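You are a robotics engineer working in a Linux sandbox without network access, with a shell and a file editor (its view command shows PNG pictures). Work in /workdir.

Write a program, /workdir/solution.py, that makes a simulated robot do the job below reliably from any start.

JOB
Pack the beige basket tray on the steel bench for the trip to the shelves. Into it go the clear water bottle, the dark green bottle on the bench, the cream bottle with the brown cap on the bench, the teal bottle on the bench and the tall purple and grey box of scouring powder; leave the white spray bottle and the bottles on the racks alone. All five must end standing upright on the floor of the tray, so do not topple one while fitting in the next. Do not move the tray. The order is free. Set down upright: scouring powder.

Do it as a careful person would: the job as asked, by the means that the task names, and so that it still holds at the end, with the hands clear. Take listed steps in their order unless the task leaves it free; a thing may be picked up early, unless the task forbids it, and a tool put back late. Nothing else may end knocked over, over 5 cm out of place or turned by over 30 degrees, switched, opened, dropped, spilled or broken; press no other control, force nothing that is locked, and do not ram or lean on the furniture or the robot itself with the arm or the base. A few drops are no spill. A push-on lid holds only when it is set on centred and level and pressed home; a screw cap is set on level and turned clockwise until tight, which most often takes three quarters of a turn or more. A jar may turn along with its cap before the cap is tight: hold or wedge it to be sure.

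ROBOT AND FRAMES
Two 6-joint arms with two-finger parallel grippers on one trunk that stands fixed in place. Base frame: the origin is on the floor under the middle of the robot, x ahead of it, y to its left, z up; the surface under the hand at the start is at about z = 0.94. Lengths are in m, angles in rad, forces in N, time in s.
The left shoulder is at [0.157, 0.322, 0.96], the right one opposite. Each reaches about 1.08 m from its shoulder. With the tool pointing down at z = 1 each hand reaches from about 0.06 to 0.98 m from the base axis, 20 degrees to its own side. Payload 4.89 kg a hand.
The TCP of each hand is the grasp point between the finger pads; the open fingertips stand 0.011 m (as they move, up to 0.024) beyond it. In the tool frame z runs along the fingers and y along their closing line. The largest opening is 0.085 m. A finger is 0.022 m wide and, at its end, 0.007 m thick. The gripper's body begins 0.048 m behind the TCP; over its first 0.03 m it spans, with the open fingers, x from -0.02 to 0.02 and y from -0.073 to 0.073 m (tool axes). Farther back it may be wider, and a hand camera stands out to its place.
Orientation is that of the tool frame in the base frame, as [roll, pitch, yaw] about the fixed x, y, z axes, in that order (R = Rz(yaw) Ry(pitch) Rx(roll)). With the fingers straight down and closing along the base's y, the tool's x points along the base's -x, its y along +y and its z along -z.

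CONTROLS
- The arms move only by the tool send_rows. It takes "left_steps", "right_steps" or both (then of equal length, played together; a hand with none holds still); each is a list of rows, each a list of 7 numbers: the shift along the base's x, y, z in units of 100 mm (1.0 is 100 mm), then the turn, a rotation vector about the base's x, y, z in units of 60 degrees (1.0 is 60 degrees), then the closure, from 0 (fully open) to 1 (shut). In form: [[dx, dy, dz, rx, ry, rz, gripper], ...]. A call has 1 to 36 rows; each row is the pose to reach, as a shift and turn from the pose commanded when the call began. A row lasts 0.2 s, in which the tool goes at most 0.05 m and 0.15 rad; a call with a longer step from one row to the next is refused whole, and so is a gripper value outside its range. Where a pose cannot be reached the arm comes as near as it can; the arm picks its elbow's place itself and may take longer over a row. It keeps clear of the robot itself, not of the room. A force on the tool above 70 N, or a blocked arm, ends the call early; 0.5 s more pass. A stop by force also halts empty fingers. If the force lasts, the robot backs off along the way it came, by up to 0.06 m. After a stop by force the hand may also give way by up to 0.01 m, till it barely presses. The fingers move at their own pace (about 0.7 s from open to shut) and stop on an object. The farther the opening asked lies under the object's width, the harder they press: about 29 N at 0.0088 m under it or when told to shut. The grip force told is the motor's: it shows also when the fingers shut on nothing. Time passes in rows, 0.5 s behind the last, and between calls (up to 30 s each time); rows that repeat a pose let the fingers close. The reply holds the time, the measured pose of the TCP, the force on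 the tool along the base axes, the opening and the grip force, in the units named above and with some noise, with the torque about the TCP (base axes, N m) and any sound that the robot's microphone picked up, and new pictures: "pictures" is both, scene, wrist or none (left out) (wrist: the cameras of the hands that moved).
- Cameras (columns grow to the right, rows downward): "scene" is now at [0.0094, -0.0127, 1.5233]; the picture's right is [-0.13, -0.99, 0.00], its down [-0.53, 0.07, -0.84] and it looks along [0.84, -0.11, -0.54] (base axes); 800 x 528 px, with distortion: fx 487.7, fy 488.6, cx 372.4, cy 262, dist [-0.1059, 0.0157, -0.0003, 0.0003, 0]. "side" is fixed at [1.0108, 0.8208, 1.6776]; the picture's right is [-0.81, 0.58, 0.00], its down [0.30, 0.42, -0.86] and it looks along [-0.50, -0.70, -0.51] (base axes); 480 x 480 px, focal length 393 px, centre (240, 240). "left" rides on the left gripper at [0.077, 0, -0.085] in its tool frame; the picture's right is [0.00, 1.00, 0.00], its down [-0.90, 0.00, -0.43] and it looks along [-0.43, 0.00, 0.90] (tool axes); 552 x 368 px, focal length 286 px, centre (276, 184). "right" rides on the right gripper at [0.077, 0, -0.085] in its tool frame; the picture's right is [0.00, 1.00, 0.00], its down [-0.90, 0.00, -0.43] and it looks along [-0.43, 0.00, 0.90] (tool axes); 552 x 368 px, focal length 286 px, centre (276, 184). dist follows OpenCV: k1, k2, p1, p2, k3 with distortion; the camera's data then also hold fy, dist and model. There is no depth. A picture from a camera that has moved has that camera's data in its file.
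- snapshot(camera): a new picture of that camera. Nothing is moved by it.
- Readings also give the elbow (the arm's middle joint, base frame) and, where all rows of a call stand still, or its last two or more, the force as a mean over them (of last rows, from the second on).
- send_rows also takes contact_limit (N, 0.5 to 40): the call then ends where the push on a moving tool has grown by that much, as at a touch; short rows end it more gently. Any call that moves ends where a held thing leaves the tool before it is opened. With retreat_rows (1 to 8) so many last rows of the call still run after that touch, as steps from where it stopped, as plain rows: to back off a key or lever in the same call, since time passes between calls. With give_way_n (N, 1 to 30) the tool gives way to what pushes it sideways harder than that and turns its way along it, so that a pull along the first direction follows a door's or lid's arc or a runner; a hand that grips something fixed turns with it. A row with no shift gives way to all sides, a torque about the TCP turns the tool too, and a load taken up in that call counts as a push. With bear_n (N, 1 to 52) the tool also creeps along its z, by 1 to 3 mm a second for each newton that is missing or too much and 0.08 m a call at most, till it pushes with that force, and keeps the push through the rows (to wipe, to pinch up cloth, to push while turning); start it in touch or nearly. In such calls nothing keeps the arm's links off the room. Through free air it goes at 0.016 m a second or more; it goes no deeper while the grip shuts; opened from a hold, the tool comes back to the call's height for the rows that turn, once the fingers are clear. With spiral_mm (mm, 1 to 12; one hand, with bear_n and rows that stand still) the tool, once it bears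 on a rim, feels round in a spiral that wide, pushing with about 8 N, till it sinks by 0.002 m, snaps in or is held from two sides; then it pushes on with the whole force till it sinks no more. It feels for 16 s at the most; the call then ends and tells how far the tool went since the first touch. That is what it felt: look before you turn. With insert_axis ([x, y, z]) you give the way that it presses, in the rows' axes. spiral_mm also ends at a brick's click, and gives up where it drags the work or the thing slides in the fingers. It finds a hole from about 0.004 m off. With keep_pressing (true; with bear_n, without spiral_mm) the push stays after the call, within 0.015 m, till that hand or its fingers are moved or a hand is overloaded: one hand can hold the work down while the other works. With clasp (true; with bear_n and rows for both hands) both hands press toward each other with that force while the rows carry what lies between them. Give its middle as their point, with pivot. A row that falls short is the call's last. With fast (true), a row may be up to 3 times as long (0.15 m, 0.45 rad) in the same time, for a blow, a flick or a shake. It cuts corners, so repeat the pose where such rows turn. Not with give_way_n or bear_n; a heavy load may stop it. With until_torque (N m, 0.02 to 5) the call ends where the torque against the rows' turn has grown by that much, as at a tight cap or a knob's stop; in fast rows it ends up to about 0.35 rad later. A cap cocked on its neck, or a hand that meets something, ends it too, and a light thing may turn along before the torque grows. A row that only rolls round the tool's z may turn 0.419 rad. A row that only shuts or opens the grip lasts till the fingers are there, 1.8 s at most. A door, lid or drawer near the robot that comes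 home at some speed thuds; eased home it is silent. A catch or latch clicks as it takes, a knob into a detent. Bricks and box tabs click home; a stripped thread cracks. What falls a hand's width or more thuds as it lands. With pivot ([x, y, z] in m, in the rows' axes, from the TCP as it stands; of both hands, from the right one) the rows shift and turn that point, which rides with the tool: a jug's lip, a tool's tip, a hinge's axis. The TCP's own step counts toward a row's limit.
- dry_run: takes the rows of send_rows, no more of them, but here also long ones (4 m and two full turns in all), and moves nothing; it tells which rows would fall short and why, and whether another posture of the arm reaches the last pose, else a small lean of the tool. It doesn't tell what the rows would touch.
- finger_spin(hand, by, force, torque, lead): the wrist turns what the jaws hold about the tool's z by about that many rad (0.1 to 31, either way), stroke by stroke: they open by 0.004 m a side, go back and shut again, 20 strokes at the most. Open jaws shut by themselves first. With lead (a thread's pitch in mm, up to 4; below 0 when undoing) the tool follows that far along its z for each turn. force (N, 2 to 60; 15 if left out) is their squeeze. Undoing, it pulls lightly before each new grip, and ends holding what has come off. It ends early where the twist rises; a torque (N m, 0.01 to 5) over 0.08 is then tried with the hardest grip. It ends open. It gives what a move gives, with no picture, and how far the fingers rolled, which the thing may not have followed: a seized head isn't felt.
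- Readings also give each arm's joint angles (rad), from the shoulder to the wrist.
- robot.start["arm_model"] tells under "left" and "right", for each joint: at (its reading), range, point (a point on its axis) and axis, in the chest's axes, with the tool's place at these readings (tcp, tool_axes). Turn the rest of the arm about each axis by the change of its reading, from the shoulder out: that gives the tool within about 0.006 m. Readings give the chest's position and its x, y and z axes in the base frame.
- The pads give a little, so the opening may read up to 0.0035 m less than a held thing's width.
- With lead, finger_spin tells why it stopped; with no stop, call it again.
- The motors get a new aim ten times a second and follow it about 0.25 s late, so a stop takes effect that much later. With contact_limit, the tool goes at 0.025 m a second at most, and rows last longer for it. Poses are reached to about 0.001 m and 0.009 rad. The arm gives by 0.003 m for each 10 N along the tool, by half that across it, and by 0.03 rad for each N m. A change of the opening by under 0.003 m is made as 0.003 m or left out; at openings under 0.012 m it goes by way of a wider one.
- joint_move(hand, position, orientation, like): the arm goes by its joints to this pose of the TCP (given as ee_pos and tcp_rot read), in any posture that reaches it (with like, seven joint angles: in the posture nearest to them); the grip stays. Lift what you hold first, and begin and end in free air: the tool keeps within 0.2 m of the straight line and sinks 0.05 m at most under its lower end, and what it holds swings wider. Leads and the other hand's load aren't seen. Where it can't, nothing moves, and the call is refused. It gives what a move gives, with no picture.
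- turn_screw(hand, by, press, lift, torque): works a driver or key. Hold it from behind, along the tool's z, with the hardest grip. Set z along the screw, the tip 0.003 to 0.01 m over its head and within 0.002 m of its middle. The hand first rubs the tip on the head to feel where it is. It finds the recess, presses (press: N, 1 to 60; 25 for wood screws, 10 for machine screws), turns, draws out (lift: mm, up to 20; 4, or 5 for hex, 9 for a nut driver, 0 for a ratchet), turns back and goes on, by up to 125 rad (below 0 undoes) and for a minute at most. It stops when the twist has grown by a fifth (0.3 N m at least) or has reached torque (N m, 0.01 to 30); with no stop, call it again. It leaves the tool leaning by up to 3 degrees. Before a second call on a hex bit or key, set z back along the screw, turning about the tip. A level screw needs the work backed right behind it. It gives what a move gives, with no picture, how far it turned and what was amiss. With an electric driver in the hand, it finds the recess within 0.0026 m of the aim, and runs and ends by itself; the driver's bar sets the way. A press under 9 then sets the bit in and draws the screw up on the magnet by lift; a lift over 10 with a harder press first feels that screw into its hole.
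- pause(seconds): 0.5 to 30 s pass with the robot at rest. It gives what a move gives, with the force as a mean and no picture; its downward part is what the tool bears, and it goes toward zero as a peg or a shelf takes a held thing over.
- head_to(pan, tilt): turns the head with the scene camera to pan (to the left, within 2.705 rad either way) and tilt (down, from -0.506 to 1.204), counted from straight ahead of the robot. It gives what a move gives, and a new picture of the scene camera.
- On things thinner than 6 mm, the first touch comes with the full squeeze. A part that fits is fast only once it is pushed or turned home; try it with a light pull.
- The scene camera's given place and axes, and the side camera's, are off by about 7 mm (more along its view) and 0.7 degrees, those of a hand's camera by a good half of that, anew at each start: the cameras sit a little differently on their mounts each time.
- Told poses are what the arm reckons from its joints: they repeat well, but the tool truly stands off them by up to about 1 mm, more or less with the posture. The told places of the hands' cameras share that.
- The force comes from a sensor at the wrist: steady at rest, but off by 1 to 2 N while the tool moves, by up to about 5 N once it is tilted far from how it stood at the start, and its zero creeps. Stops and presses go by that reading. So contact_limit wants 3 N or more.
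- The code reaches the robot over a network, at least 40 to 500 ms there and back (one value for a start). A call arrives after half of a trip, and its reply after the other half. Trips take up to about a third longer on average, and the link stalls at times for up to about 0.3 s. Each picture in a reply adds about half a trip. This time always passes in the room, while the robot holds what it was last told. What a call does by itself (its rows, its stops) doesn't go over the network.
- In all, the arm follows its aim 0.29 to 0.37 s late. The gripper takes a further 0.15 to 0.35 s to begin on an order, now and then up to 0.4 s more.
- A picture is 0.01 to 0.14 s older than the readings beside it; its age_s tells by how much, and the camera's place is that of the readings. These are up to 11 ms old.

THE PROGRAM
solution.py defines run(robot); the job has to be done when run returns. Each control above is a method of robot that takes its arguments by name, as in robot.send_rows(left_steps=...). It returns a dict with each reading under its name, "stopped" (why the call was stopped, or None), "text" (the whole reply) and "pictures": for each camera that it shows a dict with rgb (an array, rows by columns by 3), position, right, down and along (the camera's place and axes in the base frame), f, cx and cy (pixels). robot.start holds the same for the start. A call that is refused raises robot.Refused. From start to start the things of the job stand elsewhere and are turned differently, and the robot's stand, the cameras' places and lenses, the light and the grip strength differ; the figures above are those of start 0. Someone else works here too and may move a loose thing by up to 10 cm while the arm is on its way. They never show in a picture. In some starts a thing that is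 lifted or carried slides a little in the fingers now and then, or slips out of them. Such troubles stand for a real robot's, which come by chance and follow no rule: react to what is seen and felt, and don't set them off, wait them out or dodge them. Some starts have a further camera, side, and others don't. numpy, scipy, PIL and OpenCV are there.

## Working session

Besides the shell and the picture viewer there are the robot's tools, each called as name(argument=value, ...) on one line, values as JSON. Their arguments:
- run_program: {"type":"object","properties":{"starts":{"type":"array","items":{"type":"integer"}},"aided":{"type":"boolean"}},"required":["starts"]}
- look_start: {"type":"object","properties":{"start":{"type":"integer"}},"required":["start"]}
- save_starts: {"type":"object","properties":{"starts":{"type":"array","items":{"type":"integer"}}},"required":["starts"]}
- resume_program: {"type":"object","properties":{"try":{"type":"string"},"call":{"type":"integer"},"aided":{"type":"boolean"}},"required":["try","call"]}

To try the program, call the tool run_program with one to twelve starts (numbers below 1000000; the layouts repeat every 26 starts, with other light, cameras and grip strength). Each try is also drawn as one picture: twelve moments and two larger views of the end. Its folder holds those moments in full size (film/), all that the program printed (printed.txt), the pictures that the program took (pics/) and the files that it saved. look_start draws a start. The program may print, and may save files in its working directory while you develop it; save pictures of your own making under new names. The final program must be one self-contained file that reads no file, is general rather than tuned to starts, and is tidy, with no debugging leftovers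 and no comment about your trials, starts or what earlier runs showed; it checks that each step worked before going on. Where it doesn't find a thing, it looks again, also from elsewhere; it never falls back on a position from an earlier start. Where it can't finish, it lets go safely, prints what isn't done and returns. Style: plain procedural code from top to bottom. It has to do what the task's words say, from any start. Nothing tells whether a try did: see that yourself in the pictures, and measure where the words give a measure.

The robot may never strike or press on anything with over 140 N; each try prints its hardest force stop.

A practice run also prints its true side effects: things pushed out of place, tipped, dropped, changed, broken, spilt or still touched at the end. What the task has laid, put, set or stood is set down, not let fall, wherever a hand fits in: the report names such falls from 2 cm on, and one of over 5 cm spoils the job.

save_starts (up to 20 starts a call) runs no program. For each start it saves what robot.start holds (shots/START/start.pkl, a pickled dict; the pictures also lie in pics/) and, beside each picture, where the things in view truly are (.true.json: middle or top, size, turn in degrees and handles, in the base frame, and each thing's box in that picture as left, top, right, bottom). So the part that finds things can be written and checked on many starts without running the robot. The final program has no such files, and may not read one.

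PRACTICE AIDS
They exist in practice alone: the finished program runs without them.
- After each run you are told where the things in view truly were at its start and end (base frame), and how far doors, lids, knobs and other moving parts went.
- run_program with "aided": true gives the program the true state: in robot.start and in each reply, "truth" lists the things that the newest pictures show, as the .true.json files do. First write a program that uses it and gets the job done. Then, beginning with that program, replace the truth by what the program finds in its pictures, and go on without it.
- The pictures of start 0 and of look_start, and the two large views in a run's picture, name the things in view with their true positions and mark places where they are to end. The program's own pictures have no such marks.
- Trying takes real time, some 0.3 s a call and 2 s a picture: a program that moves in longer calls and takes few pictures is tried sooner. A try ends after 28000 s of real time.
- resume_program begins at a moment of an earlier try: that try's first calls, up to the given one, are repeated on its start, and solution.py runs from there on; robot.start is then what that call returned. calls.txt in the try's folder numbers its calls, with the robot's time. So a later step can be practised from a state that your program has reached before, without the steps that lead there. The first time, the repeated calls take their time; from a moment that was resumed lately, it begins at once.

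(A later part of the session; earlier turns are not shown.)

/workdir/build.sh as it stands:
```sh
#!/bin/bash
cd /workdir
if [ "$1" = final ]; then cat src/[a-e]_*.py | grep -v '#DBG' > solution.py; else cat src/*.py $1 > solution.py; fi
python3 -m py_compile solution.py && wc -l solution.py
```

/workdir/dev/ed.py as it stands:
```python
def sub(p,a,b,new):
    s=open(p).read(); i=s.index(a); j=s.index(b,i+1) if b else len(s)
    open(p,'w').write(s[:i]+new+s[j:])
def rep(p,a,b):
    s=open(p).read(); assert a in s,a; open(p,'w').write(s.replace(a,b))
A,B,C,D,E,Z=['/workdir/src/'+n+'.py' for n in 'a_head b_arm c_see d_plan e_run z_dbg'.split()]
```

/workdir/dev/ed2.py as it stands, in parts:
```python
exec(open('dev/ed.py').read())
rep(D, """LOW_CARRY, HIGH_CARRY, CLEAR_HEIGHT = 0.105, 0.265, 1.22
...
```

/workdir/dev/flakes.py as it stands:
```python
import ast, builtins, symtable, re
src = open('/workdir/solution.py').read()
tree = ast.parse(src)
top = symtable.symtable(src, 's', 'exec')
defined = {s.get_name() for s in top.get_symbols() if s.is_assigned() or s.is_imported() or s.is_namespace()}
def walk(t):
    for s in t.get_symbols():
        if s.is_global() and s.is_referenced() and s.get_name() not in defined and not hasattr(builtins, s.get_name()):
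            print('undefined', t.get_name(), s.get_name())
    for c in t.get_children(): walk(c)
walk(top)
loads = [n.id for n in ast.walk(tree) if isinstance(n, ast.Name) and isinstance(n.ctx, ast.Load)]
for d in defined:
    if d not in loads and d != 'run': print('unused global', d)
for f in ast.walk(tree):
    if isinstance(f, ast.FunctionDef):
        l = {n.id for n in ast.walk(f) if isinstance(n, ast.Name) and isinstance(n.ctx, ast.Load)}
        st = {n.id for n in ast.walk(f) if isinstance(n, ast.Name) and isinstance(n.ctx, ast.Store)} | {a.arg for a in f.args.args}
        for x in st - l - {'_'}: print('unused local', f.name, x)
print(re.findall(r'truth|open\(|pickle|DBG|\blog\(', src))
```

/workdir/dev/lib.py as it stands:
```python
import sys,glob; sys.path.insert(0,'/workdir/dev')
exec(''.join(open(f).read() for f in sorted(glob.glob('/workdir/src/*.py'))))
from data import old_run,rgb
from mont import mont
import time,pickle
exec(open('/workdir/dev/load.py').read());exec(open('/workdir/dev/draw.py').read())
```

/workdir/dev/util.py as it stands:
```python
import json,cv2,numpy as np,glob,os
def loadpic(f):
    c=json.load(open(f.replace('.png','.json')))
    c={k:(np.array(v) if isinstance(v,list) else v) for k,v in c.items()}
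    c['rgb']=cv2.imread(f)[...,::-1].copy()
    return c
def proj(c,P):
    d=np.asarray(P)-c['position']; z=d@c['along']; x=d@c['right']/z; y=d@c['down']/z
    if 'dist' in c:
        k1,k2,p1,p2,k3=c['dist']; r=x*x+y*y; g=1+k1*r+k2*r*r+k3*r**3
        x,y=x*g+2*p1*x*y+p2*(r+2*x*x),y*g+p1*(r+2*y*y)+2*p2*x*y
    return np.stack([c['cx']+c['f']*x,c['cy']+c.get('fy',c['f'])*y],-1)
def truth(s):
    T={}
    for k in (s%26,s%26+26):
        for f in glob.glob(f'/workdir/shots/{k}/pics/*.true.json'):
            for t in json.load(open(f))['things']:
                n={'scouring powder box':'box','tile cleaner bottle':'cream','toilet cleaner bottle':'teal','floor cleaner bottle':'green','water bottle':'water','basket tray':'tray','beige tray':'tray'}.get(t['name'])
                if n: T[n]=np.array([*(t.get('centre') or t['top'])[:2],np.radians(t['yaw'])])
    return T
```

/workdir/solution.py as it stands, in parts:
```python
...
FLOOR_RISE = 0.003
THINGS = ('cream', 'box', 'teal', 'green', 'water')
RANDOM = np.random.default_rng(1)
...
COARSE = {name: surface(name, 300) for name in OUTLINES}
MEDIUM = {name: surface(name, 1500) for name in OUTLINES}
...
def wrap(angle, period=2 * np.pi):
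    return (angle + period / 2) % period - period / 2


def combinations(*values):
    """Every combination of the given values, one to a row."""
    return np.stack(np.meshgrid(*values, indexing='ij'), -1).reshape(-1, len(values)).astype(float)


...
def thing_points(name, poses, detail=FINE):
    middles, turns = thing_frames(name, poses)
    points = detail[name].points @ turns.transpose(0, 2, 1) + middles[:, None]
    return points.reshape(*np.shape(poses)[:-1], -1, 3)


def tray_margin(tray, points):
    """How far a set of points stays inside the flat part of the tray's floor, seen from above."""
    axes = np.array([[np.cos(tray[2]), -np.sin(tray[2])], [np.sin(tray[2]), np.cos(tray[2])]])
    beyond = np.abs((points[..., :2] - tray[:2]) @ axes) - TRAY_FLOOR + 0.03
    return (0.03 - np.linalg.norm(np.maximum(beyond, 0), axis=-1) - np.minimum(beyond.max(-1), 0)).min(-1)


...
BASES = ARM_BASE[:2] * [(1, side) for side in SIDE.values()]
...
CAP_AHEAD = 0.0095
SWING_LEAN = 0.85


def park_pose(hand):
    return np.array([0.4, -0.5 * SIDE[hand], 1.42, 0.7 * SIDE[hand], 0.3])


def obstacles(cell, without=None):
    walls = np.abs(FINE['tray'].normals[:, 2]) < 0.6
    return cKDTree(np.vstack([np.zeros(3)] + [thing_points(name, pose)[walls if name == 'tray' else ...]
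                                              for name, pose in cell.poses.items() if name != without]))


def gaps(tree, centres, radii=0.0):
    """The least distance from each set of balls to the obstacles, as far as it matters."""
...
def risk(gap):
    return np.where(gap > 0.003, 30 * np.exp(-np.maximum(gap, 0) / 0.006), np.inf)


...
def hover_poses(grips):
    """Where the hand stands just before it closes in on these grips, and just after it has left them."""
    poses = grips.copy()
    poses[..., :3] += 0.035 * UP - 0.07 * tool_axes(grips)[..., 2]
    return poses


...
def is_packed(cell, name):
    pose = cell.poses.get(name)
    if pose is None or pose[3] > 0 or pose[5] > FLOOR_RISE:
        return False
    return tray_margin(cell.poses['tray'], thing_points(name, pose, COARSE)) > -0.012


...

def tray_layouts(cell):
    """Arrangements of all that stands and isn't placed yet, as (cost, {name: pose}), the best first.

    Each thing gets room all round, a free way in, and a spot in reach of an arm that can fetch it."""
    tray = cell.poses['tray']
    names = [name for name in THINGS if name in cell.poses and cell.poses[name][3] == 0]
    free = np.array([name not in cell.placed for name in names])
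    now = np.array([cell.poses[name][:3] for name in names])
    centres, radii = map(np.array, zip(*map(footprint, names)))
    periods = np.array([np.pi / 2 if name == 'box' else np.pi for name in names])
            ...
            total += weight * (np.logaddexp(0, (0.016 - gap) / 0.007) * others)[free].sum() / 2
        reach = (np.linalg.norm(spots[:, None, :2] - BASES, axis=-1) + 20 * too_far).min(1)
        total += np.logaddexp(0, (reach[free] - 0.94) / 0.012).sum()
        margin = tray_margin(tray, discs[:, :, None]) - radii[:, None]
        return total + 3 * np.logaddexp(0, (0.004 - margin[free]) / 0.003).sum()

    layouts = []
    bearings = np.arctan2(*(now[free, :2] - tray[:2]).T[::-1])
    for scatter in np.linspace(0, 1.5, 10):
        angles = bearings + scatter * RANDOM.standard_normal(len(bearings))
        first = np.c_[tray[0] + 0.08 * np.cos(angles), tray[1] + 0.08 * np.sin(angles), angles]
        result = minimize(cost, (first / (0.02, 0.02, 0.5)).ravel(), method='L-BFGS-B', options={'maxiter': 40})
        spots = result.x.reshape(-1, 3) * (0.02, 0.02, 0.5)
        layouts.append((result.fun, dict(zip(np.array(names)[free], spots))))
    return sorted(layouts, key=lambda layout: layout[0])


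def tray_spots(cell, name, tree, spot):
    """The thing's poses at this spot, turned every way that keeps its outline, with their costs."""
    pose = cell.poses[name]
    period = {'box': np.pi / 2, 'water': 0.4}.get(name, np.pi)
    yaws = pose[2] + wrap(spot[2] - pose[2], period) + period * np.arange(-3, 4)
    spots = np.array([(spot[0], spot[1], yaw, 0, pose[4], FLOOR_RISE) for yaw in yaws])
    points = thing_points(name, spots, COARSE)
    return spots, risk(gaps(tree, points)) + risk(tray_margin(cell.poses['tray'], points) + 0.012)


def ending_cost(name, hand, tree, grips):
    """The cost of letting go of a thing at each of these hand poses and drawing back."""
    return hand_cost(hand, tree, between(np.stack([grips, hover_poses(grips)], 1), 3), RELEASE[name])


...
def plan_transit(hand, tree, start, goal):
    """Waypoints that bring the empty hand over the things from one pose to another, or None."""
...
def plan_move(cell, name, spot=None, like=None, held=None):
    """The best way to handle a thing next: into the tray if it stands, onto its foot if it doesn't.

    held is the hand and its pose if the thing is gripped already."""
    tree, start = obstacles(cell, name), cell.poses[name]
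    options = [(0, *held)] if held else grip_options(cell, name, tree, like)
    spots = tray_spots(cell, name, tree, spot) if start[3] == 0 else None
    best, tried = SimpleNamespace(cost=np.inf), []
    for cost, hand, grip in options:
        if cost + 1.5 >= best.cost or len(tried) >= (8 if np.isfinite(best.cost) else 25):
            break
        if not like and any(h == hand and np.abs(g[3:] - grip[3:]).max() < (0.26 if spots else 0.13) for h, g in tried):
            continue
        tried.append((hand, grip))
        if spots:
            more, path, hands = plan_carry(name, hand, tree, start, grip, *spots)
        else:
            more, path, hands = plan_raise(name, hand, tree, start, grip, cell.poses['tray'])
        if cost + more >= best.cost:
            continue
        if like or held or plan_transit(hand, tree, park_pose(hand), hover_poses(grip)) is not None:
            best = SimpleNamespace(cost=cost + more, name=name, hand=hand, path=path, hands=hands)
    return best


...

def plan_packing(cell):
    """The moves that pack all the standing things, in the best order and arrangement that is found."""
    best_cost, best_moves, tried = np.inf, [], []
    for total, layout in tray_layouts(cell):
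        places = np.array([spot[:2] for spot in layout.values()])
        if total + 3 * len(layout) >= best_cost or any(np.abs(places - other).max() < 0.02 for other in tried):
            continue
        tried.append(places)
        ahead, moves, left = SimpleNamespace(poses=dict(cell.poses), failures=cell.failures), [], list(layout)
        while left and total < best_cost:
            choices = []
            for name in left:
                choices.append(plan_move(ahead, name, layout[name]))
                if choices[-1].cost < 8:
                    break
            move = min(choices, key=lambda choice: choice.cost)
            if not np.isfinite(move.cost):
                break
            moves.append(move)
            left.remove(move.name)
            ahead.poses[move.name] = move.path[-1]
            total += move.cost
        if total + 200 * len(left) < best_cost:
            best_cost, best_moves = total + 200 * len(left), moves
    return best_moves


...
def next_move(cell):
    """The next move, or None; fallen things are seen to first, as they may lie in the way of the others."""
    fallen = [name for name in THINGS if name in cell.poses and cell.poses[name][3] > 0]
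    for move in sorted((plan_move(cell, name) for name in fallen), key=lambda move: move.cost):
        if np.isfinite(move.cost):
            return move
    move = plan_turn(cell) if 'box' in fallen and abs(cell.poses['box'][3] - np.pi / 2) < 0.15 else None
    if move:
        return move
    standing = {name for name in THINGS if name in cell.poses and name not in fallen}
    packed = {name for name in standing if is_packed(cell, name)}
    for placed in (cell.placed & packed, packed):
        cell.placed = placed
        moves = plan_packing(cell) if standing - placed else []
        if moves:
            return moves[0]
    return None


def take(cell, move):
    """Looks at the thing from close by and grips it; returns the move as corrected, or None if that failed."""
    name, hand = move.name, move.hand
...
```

```bash
cd /workdir && cat > dev/ed3.py <<'EOF'
exec(open('dev/ed.py').read())
rep(D, '''def tray_layouts(cell):
    """Arrangements''', '''def tray_layouts(cell, scatters=np.linspace(0, 1.5, 10)):
    """Arrangements''')
rep(D, "    for scatter in np.linspace(0, 1.5, 10):", "    for scatter in scatters:")
sub(D, "def tray_spots(", "def ending_cost(", '''def spot_poses(cell, name, tree, spot):
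    """The thing's poses at this spot in the tray or on the bench, turned every way that keeps its outline, and costs."""
    pose, tray = cell.poses[name], cell.poses['tray']
    period = {'box': np.pi / 2, 'water': 0.4}.get(name, np.pi)
    yaws = pose[2] + wrap(spot[2] - pose[2], period) + period * np.arange(-3, 4)
    in_tray = tray_margin(tray, spot[None]) > 0
    spots = np.array([(spot[0], spot[1], yaw, 0, pose[4], FLOOR_RISE * in_tray) for yaw in yaws])
    points = thing_points(name, spots, COARSE)
    return spots, risk(gaps(tree, points)) + (risk(tray_margin(tray, points) + 0.012) if in_tray else 0)


''')
rep(D, "spots = tray_spots(cell, name, tree, spot)", "spots = spot_poses(cell, name, tree, spot)")
sub(D, "def plan_packing(", None, '''def plan_order(cell, layout, limit):
    """The moves that bring things to their spots, the easy ones first, and their cost; it gives up at the limit."""
    ahead = SimpleNamespace(poses=dict(cell.poses), failures=cell.failures)
    moves, left, total = [], list(layout), 0
    while left and total < limit:
        choices = []
        for name in left:
            choices.append(plan_move(ahead, name, layout[name]))
            if choices[-1].cost < 8:
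                break
        move = min(choices, key=lambda choice: choice.cost)
        if not np.isfinite(move.cost):
            break
        moves.append(move)
        left.remove(move.name)
        ahead.poses[move.name] = move.path[-1]
        total += move.cost
    return moves, total + LEFT_OUT * len(left)


def plan_packing(cell):
    """The moves that pack the standing things, in the best order and arrangement that is found.

    While some thing is left out, arrangements that are less like how the things stand now are tried too."""
    best_cost, best_moves, tried = np.inf, [], []
    for least in (0, 1.5, 3):
        for cost, layout in tray_layouts(cell, least + np.linspace(0, 1.5, 10)):
            places = np.array([spot[:2] for spot in layout.values()])
            if cost + 3 * len(layout) < best_cost and all(np.abs(places - other).max() > 0.02 for other in tried):
                tried.append(places)
                moves, more = plan_order(cell, layout, best_cost - cost)
                if cost + more < best_cost:
                    best_cost, best_moves = cost + more, moves
        if len(best_moves) == len(layout):
            break
    return best_moves


def plan_nearer(cell, name):
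    """A move that sets a thing from the edge of the arms' reach on a free spot of the bench nearer by, or None."""
    start, tray = cell.poses[name], cell.poses['tray']
    spots = combinations(np.arange(0.5, 0.9, 0.04), np.arange(-0.48, 0.5, 0.04), start[2] + np.arange(-2, 2) * 0.75, 0, 0, 0)
    points = thing_points(name, spots, COARSE)[:, ::3]
    reach = np.linalg.norm(spots[:, None, :2] - BASES, axis=-1).max(1)
    costs = reach + 0.5 * np.linalg.norm(spots[:, :2] - start[:2], axis=1) + risk(gaps(obstacles(cell, name), points) - 0.015)
    costs[(tray_margin(tray, spots[:, None]) > 0) | (reach > np.linalg.norm(start[:2] - BASES, axis=1).max() - 0.05)] = np.inf
    for _ in range(12):
        if np.isfinite(costs.min()):
            spot = spots[costs.argmin()]
            move = plan_move(cell, name, spot)
            if move.cost < 30:
                return move
            costs[np.linalg.norm((spots - spot) * (1, 1, 0.1, 0, 0, 0), axis=1) < 0.1] = np.inf
    return None
''')
rep(D, "SWING_LEAN = 0.85\n", "SWING_LEAN = 0.85\nLEFT_OUT = 200\n")
rep(D, "def tray_layouts(cell, scatters=np.linspace(0, 1.5, 10)):", "def tray_layouts(cell, scatter=0.0):")
rep(D, "    for scatter in scatters:\n        angles = bearings + scatter * RANDOM", "    for spread in scatter + np.linspace(0, 1.5, 10):\n        angles = bearings + spread * RANDOM")
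rep(D, """    for least in (0, 1.5, 3):
        for cost, layout in tray_layouts(cell, least + np.linspace(0, 1.5, 10)):""", """    for scatter in (0, 1.5, 3):
        for cost, layout in tray_layouts(cell, scatter):""")
rep(E, """        moves = plan_packing(cell) if standing - placed else []
        if moves:
            return moves[0]
""", """        moves = plan_packing(cell) if standing - placed else []
        for name in sorted(standing - packed - {move.name for move in moves}):
            move = plan_nearer(cell, name)
            if move:
                return move
        if moves:
            return moves[0]
""")
EOF
python3 dev/ed3.py && ./build.sh final && awk 'length > 120 {print FNR": "$0}' solution.py; python3 dev/flakes.py
cat > dev/t_seq.py <<'EOF'
exec(open('dev/lib.py').read())
from util import truth
T=[truth(s) for s in range(26)]
def make(s):
    rng=np.random.default_rng(s);cell=SimpleNamespace(poses={},failures=[],placed=set())
    while len(cell.poses)<6:
        cell.poses={}
        for n in ('tray',)+THINGS:
            v=np.array([t[n] for t in T])
            for _ in range(30):
                p=np.r_[rng.uniform(v.min(0)[:2]-0.01,v.max(0)[:2]+0.02),rng.uniform(0,7),0,0,0]
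                P=thing_points(n,p,MEDIUM)
                if n=='tray' and P[:,0].min()>0.35 or n!='tray' and gaps(obstacles(cell),P)>0.025 and tray_margin(cell.poses['tray'],p[None,None,:])<0: cell.poses[n]=p;break
            else: break
    if s>=1000:   # one thing pushed by up to 10 cm
        while True:
            n=rng.choice(THINGS);old=cell.poses[n].copy();a=rng.uniform(0,7);cell.poses[n][:3]+=[.1*np.cos(a),.1*np.sin(a),rng.normal()]
            if gaps(obstacles(cell,n),thing_points(n,cell.poses[n]))>0.01 and 0.4<cell.poses[n][0]<1.02: break
            cell.poses[n]=old
    return cell
S=[]
for a in sys.argv[1:]: S+=list(range(*map(int,a.split(':')))) if ':' in a else [int(a)]
for s in S:
    cell=make(s);t0=time.time();txt='';first={n:p[:3].round(2).tolist() for n,p in cell.poses.items()}
    for k in range(12):
        p=next_move(cell)
        if p is None: break
        cell.poses[p.name]=p.path[-1];cell.placed.add(p.name);tr2=plan_transit(p.hand,obstacles(cell),hover_poses(p.hands[-1]),park_pose(p.hand))
        txt+=f" {p.name[:2]}{p.hand[0].upper()}{p.cost:.0f}{'HI' if p.path[1,5]>.2 else ''}{'NOTR' if tr2 is None else ''}{'' if is_packed(cell,p.name) else '>'+str(p.path[-1,:2].round(2))}"
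    left=[n for n in THINGS if not is_packed(cell,n)]
    print(s,f'{time.time()-t0:.0f}s',txt,f'FAIL {left} {first}' if left else '',flush=True)
EOF
export OMP_NUM_THREADS=1 OPENBLAS_NUM_THREADS=1; (python3 dev/t_seq.py 44 53 82 > dev/o1.txt 2>&1 & python3 dev/t_seq.py 99 102 106 > dev/o2.txt 2>&1; wait); cat dev/o1.txt dev/o2.txt
```

```text
1257 solution.py
765:     """The thing's poses at this spot in the tray or on the bench, turned every way that keeps its outline, and costs."""
970:     spots = combinations(np.arange(0.5, 0.9, 0.04), np.arange(-0.48, 0.5, 0.04), start[2] + np.arange(-2, 2) * 0.75, 0, 0, 0)
973:     costs = reach + 0.5 * np.linalg.norm(spots[:, :2] - start[:2], axis=1) + risk(gaps(obstacles(cell, name), points) - 0.015)
974:     costs[(tray_margin(tray, spots[:, None]) > 0) | (reach > np.linalg.norm(start[:2] - BASES, axis=1).max() - 0.05)] = np.inf
unused global _
['log(']
44 25s  crL7 boL4 teR2 grR5 waR2 
53 27s  crL3 boL5 teR1 grR5 waL2 
82 74s  boL2 teR4 grR4 crR3>[ 0.5 -0. ] crL2 waR10HI 
99 16s  crL6 boL2 teR2 grR3 waL1 
102 15s  crR5 boL4 teR6 grR4 waL1 
106 18s  crL5 boR7 teR2 grR3 waL3 
```

```bash
cd /workdir && export OMP_NUM_THREADS=1 OPENBLAS_NUM_THREADS=1; (python3 dev/t_seq.py 120:220 > dev/o1.txt 2>&1 & python3 dev/t_seq.py 1000:1100 > dev/o2.txt 2>&1; wait); cat dev/o1.txt dev/o2.txt | wc -l; grep -hE "FAIL|NOTR|>|[LR][0-9][0-9]|Error" dev/o1.txt dev/o2.txt
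```

```text
Still running in the background as job /tmp/bash_jobs.1000/7e30b2991b83 (pid 8253).
```

```bash
cat /tmp/bash_jobs.1000/7e30b2991b83/stdout
```

```text
200
219 24s  boL2 teR1 grR1 waL2 crR14 
1012 30s  boL3 teR1 grR2 waL1 crR10 
1028 199s  boL3 grR5 crR6>[0.5  0.12] crR1 teR5 waL3 
1062 50s  crL1 teR1 grR2 waL3 boL20 
1063 73s  boL5 teR2 crR4>[ 0.5 -0. ] crL1 waL1 grR2>[ 0.5 -0. ] FAIL ['green'] {'tray': [0.76, 0.09, 2.09], 'cream': [1.0, -0.04, 4.23], 'box': [0.96, 0.24, 5.06], 'teal': [0.74, -0.35, 6.77], 'green': [0.57, -0.53, 2.02], 'water': [0.41, 0.23, 6.06]}
1091 27s  boL3 teR1 grR1 waL1 crR18 
```

```bash
cd /workdir && cat > dev/ed4.py <<'EOF'
exec(open('dev/ed.py').read())
rep(D, """        if len(best_moves) == len(layout):
""", """        if sum(move.cost < 10 for move in best_moves) == len(layout):
""")
rep(D, "While some thing is left out, arrangements that are less like how the things stand now are tried too.",
 "While a thing is left out or its move is tight, arrangements less like how the things stand now are tried too.")
rep(D, '''"""The thing's poses at this spot in the tray or on the bench, turned every way that keeps its outline, and costs."""''',
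 '''"""The thing's poses at a spot in the tray or on the bench, turned every way that keeps its outline, and costs."""''')
sub(D, "def plan_nearer(", None, '''def plan_nearer(cell, name):
    """A move that sets a thing from the edge of the arms' reach on a free spot of the bench nearer by, or None."""
    start = cell.poses[name]
    yaws = start[2] + np.arange(-2, 2) * 0.75
    spots = combinations(np.arange(0.5, 0.9, 0.04), np.arange(-0.48, 0.5, 0.04), yaws, 0, 0, 0)
    reach = np.linalg.norm(spots[:, None, :2] - BASES, axis=-1).max(1)
    is_nearer = reach < np.linalg.norm(start[:2] - BASES, axis=1).max() - 0.05
    costs = reach + 0.5 * np.linalg.norm(spots[:, :2] - start[:2], axis=1)
    costs += risk(gaps(obstacles(cell, name), thing_points(name, spots, COARSE)[:, ::3]) - 0.015)
    costs[~is_nearer | (tray_margin(cell.poses['tray'], spots[:, None]) > 0)] = np.inf
    for _ in range(12):
        if np.isfinite(costs.min()):
            spot = spots[costs.argmin()]
            move = plan_move(cell, name, spot)
            if move.cost < 30:
                return move
            costs[np.linalg.norm((spots - spot) * (1, 1, 0.1, 0, 0, 0), axis=1) < 0.1] = np.inf
    return None
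''')
EOF
python3 dev/ed4.py && ./build.sh final && awk 'length > 120 {print FNR": "$0}' solution.py
cat >> dev/t_seq.py <<'EOF'
    if left: pickle.dump(cell,open(f'dev/fail_{s}.pkl','wb'))
EOF
export OMP_NUM_THREADS=1 OPENBLAS_NUM_THREADS=1; (python3 dev/t_seq.py 219 1012 1062 1091 82 > dev/o1.txt 2>&1 & python3 dev/t_seq.py 1063 1063 1063 1028 > dev/o2.txt 2>&1; wait); cat dev/o1.txt dev/o2.txt
```

```text
1259 solution.py
219 47s  boL2 teR1 grR1 waL2 crR16 
1012 26s  boL3 teR1 grR2 waL1 crR10 
1062 36s  crL3 teR1 grR2 waL1 boL7 
1091 28s  crR7 boL2 teR1 grR1 waL1 
82 69s  boL8 teR3 grL4 crR3 waL1 
1063 23s  crR5 boL6 teR3 grR2 waL2 
1063 32s  boL5 crR5 teR4 grR4 waL2 
1063 30s  boL5 crR5 teR4 grR4 waL2 
1028 96s  boL1 grR4 crR26>[0.5  0.12] crR1 teR2 waL2 
```

```bash
cd /workdir && cat > dev/h_near.py <<'EOF'
real_next = next_move
def next_move(cell, done=[]):
    if not done and cell.poses['cream'][0] > 0.94 and abs(cell.poses['cream'][1] - 0.039) > 0.005:
        done.append(1)
        move = plan_nearer(cell, 'cream')
        print('nearer', move and move.path[-1].round(2))
        if move: return move
    return real_next(cell)
EOF
./build.sh dev/h_near.py
```

```text
1316 solution.py
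```

run_program(starts=[233,230,232], aided=true)

```text
start 233: the program ran to its end; ended at 303 s after 125 calls; force stops 0; side effects: none; picture: runs/027_start233/film.png
truly, at the start (base frame, m): scouring powder box middle [0.766, 0.321, 1.04], turned -134.0 degrees; beige tray top [0.605, 0.027, 0.943], turned -73.0 degrees; tile cleaner bottle middle [0.939, 0.039, 1.051], turned -72.0 degrees; toilet cleaner bottle middle [0.545, -0.483, 1.051], turned -39.0 degrees; floor cleaner bottle middle [0.421, -0.37, 1.051], turned 54.0 degrees; water bottle middle [0.58, 0.345, 1.046], turned 179.0 degrees; bottle cap middle [0.421, -0.37, 1.156], turned 54.0 degrees; bottle cap middle [0.545, -0.483, 1.156], turned -39.0 degrees; lid middle [0.58, 0.345, 1.15], turned 179.0 degrees; basket tray middle [0.605, 0.027, 0.978], turned -73.0 degrees
truly, at the end (base frame, m): scouring powder box middle [0.637, 0.131, 1.043], turned -162.0 degrees; beige tray top [0.605, 0.027, 0.943], turned -73.0 degrees; tile cleaner bottle middle [0.658, 0.031, 1.054], turned -173.0 degrees; toilet cleaner bottle middle [0.556, -0.043, 1.054], turned -66.0 degrees; floor cleaner bottle middle [0.693, -0.06, 1.054], turned 15.0 degrees; water bottle middle [0.511, 0.102, 1.049], turned 176.0 degrees
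truly, parts that move: price checker switch turns from 8 (shut) to -8 (open) degrees: 8 at the start, 8 to 8 on the way, 8 at the end; print key slides from 0 (shut) to 3 (open) mm: -0 at the start, -0 to -0 on the way, -0 at the end; printer switch turns from 8 (shut) to -8 (open) degrees: 8 at the start, 8 to 8 on the way, 8 at the end; kitchen scale tare button slides from 0 (shut) to 2 (open) mm: -0 at the start, -0 to -0 on the way, -0 at the end; top drawer unit drawer slides from 0 (shut) to 465 (open) mm: 0 at the start, 0 to 0 on the way, 0 at the end
All five things stand upright in the tray.
cpu 85s moves 6 slips 1 FOUND:cream

start 230: the program ran to its end; ended at 356 s after 140 calls; force stops 0; side effects: none; picture: runs/027_start230/film.png
truly, at the start (base frame, m): scouring powder box middle [0.877, 0.283, 1.04], turned -85.0 degrees; beige tray top [0.606, 0.006, 0.943], turned 7.0 degrees; tile cleaner bottle middle [0.952, 0.051, 1.051], turned 180.0 degrees; toilet cleaner bottle middle [0.812, -0.499, 1.051], turned -64.0 degrees; floor cleaner bottle middle [0.666, -0.488, 1.051], turned -62.0 degrees; water bottle middle [0.737, 0.365, 1.046], turned -60.0 degrees; bottle cap middle [0.666, -0.488, 1.156], turned -62.0 degrees; basket tray middle [0.606, 0.006, 0.978], turned 7.0 degrees; bottle cap middle [0.812, -0.499, 1.156], turned -64.0 degrees; lid middle [0.737, 0.365, 1.15], turned -60.0 degrees
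truly, at the end (base frame, m): scouring powder box middle [0.658, 0.074, 1.043], turned -75.0 degrees; beige tray top [0.606, 0.006, 0.943], turned 7.0 degrees; tile cleaner bottle middle [0.715, -0.031, 1.054], turned 93.0 degrees; toilet cleaner bottle middle [0.608, -0.045, 1.054], turned -65.0 degrees; floor cleaner bottle middle [0.509, -0.062, 1.054], turned -73.0 degrees; water bottle middle [0.501, 0.063, 1.049], turned -61.0 degrees
truly, parts that move: price checker switch turns from 8 (shut) to -8 (open) degrees: 8 at the start, 8 to 8 on the way, 8 at the end; print key slides from 0 (shut) to 3 (open) mm: -0 at the start, -0 to -0 on the way, -0 at the end; printer switch turns from 8 (shut) to -8 (open) degrees: 8 at the start, 8 to 8 on the way, 8 at the end; kitchen scale tare button slides from 0 (shut) to 2 (open) mm: -0 at the start, -0 to -0 on the way, -0 at the end; top drawer unit drawer slides from 0 (shut) to 465 (open) mm: 0 at the start, 0 to 0 on the way, 0 at the end
nearer [ 0.86 -0.   -1.51  0.    0.    0.  ]
All five things stand upright in the tray.
cpu 88s moves 7 slips 1 FOUND:cream

start 232: the program ran to its end; ended at 286 s after 126 calls; force stops 0; side effects: none; picture: runs/027_start232/film.png
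truly, at the start (base frame, m): scouring powder box middle [0.659, 0.314, 1.04], turned 131.0 degrees; beige tray top [0.616, 0.02, 0.943], turned -70.0 degrees; tile cleaner bottle middle [0.949, 0.001, 1.051], turned -170.0 degrees; toilet cleaner bottle middle [0.889, -0.404, 1.051], turned 63.0 degrees; floor cleaner bottle middle [0.617, -0.359, 1.051], turned 81.0 degrees; water bottle middle [0.556, 0.503, 1.046], turned -146.0 degrees; lid middle [0.556, 0.503, 1.15], turned -146.0 degrees; basket tray middle [0.616, 0.02, 0.978], turned -70.0 degrees; bottle cap middle [0.617, -0.359, 1.156], turned 81.0 degrees
truly, at the end (base frame, m): scouring powder box middle [0.642, 0.125, 1.043], turned 109.0 degrees; beige tray top [0.616, 0.02, 0.943], turned -70.0 degrees; tile cleaner bottle middle [0.66, 0.024, 1.054], turned -166.0 degrees; toilet cleaner bottle middle [0.702, -0.063, 1.054], turned 19.0 degrees; floor cleaner bottle middle [0.58, -0.085, 1.054], turned 99.0 degrees; water bottle middle [0.521, 0.085, 1.049], turned -146.0 degrees
truly, parts that move: price checker switch turns from 8 (shut) to -8 (open) degrees: 8 at the start, 8 to 8 on the way, 8 at the end; print key slides from 0 (shut) to 3 (open) mm: -0 at the start, -0 to -0 on the way, -0 at the end; printer switch turns from 8 (shut) to -8 (open) degrees: 8 at the start, 8 to 8 on the way, 8 at the end; printer lid turns from 0 (shut) to 100 (open) degrees: -0 at the start, -0 to -0 on the way, -0 at the end; top drawer unit drawer slides from 0 (shut) to 465 (open) mm: 0 at the start, 0 to 0 on the way, 0 at the end
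nearer [0.86 0.04 0.94 0.   0.   0.  ]
All five things stand upright in the tray.
cpu 72s moves 6 slips 0
```

```bash
cd /workdir && cp -r src src_v28 && ./build.sh final && python3 dev/flakes.py && grep -n "#" solution.py | cut -c1-150 && md5sum solution.py
```

```text
1259 solution.py
unused global _
['log(']
25:# Outlines in mm: how square the cross-section is, then (height, half length, half width) from foot to top.
39:# Colours as (warmth, tint, lightness) in log units, counted from the bench's: mean and spread.
54:# A material's weight, and how much each colour speaks for it; colours that are not named count -1.
76:# ---------------------------------------------------------------- shapes
101:        grid[..., 2] *= 1 + 0.27 * np.clip((80 - np.abs(grid[..., 1])) / 30, 0, 1)  # the handles
169:# ---------------------------------------------------------------- arms
246:# ---------------------------------------------------------------- seeing
575:# ---------------------------------------------------------------- planning
579:# How far a thing can slide down in the fingers and still be held; it is carried that much above the tray or the others.
987:# ---------------------------------------------------------------- moving
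1061:# ---------------------------------------------------------------- the job
a8c56bca90f80be1e5ba5c7a3cb9f5de  solution.py
```

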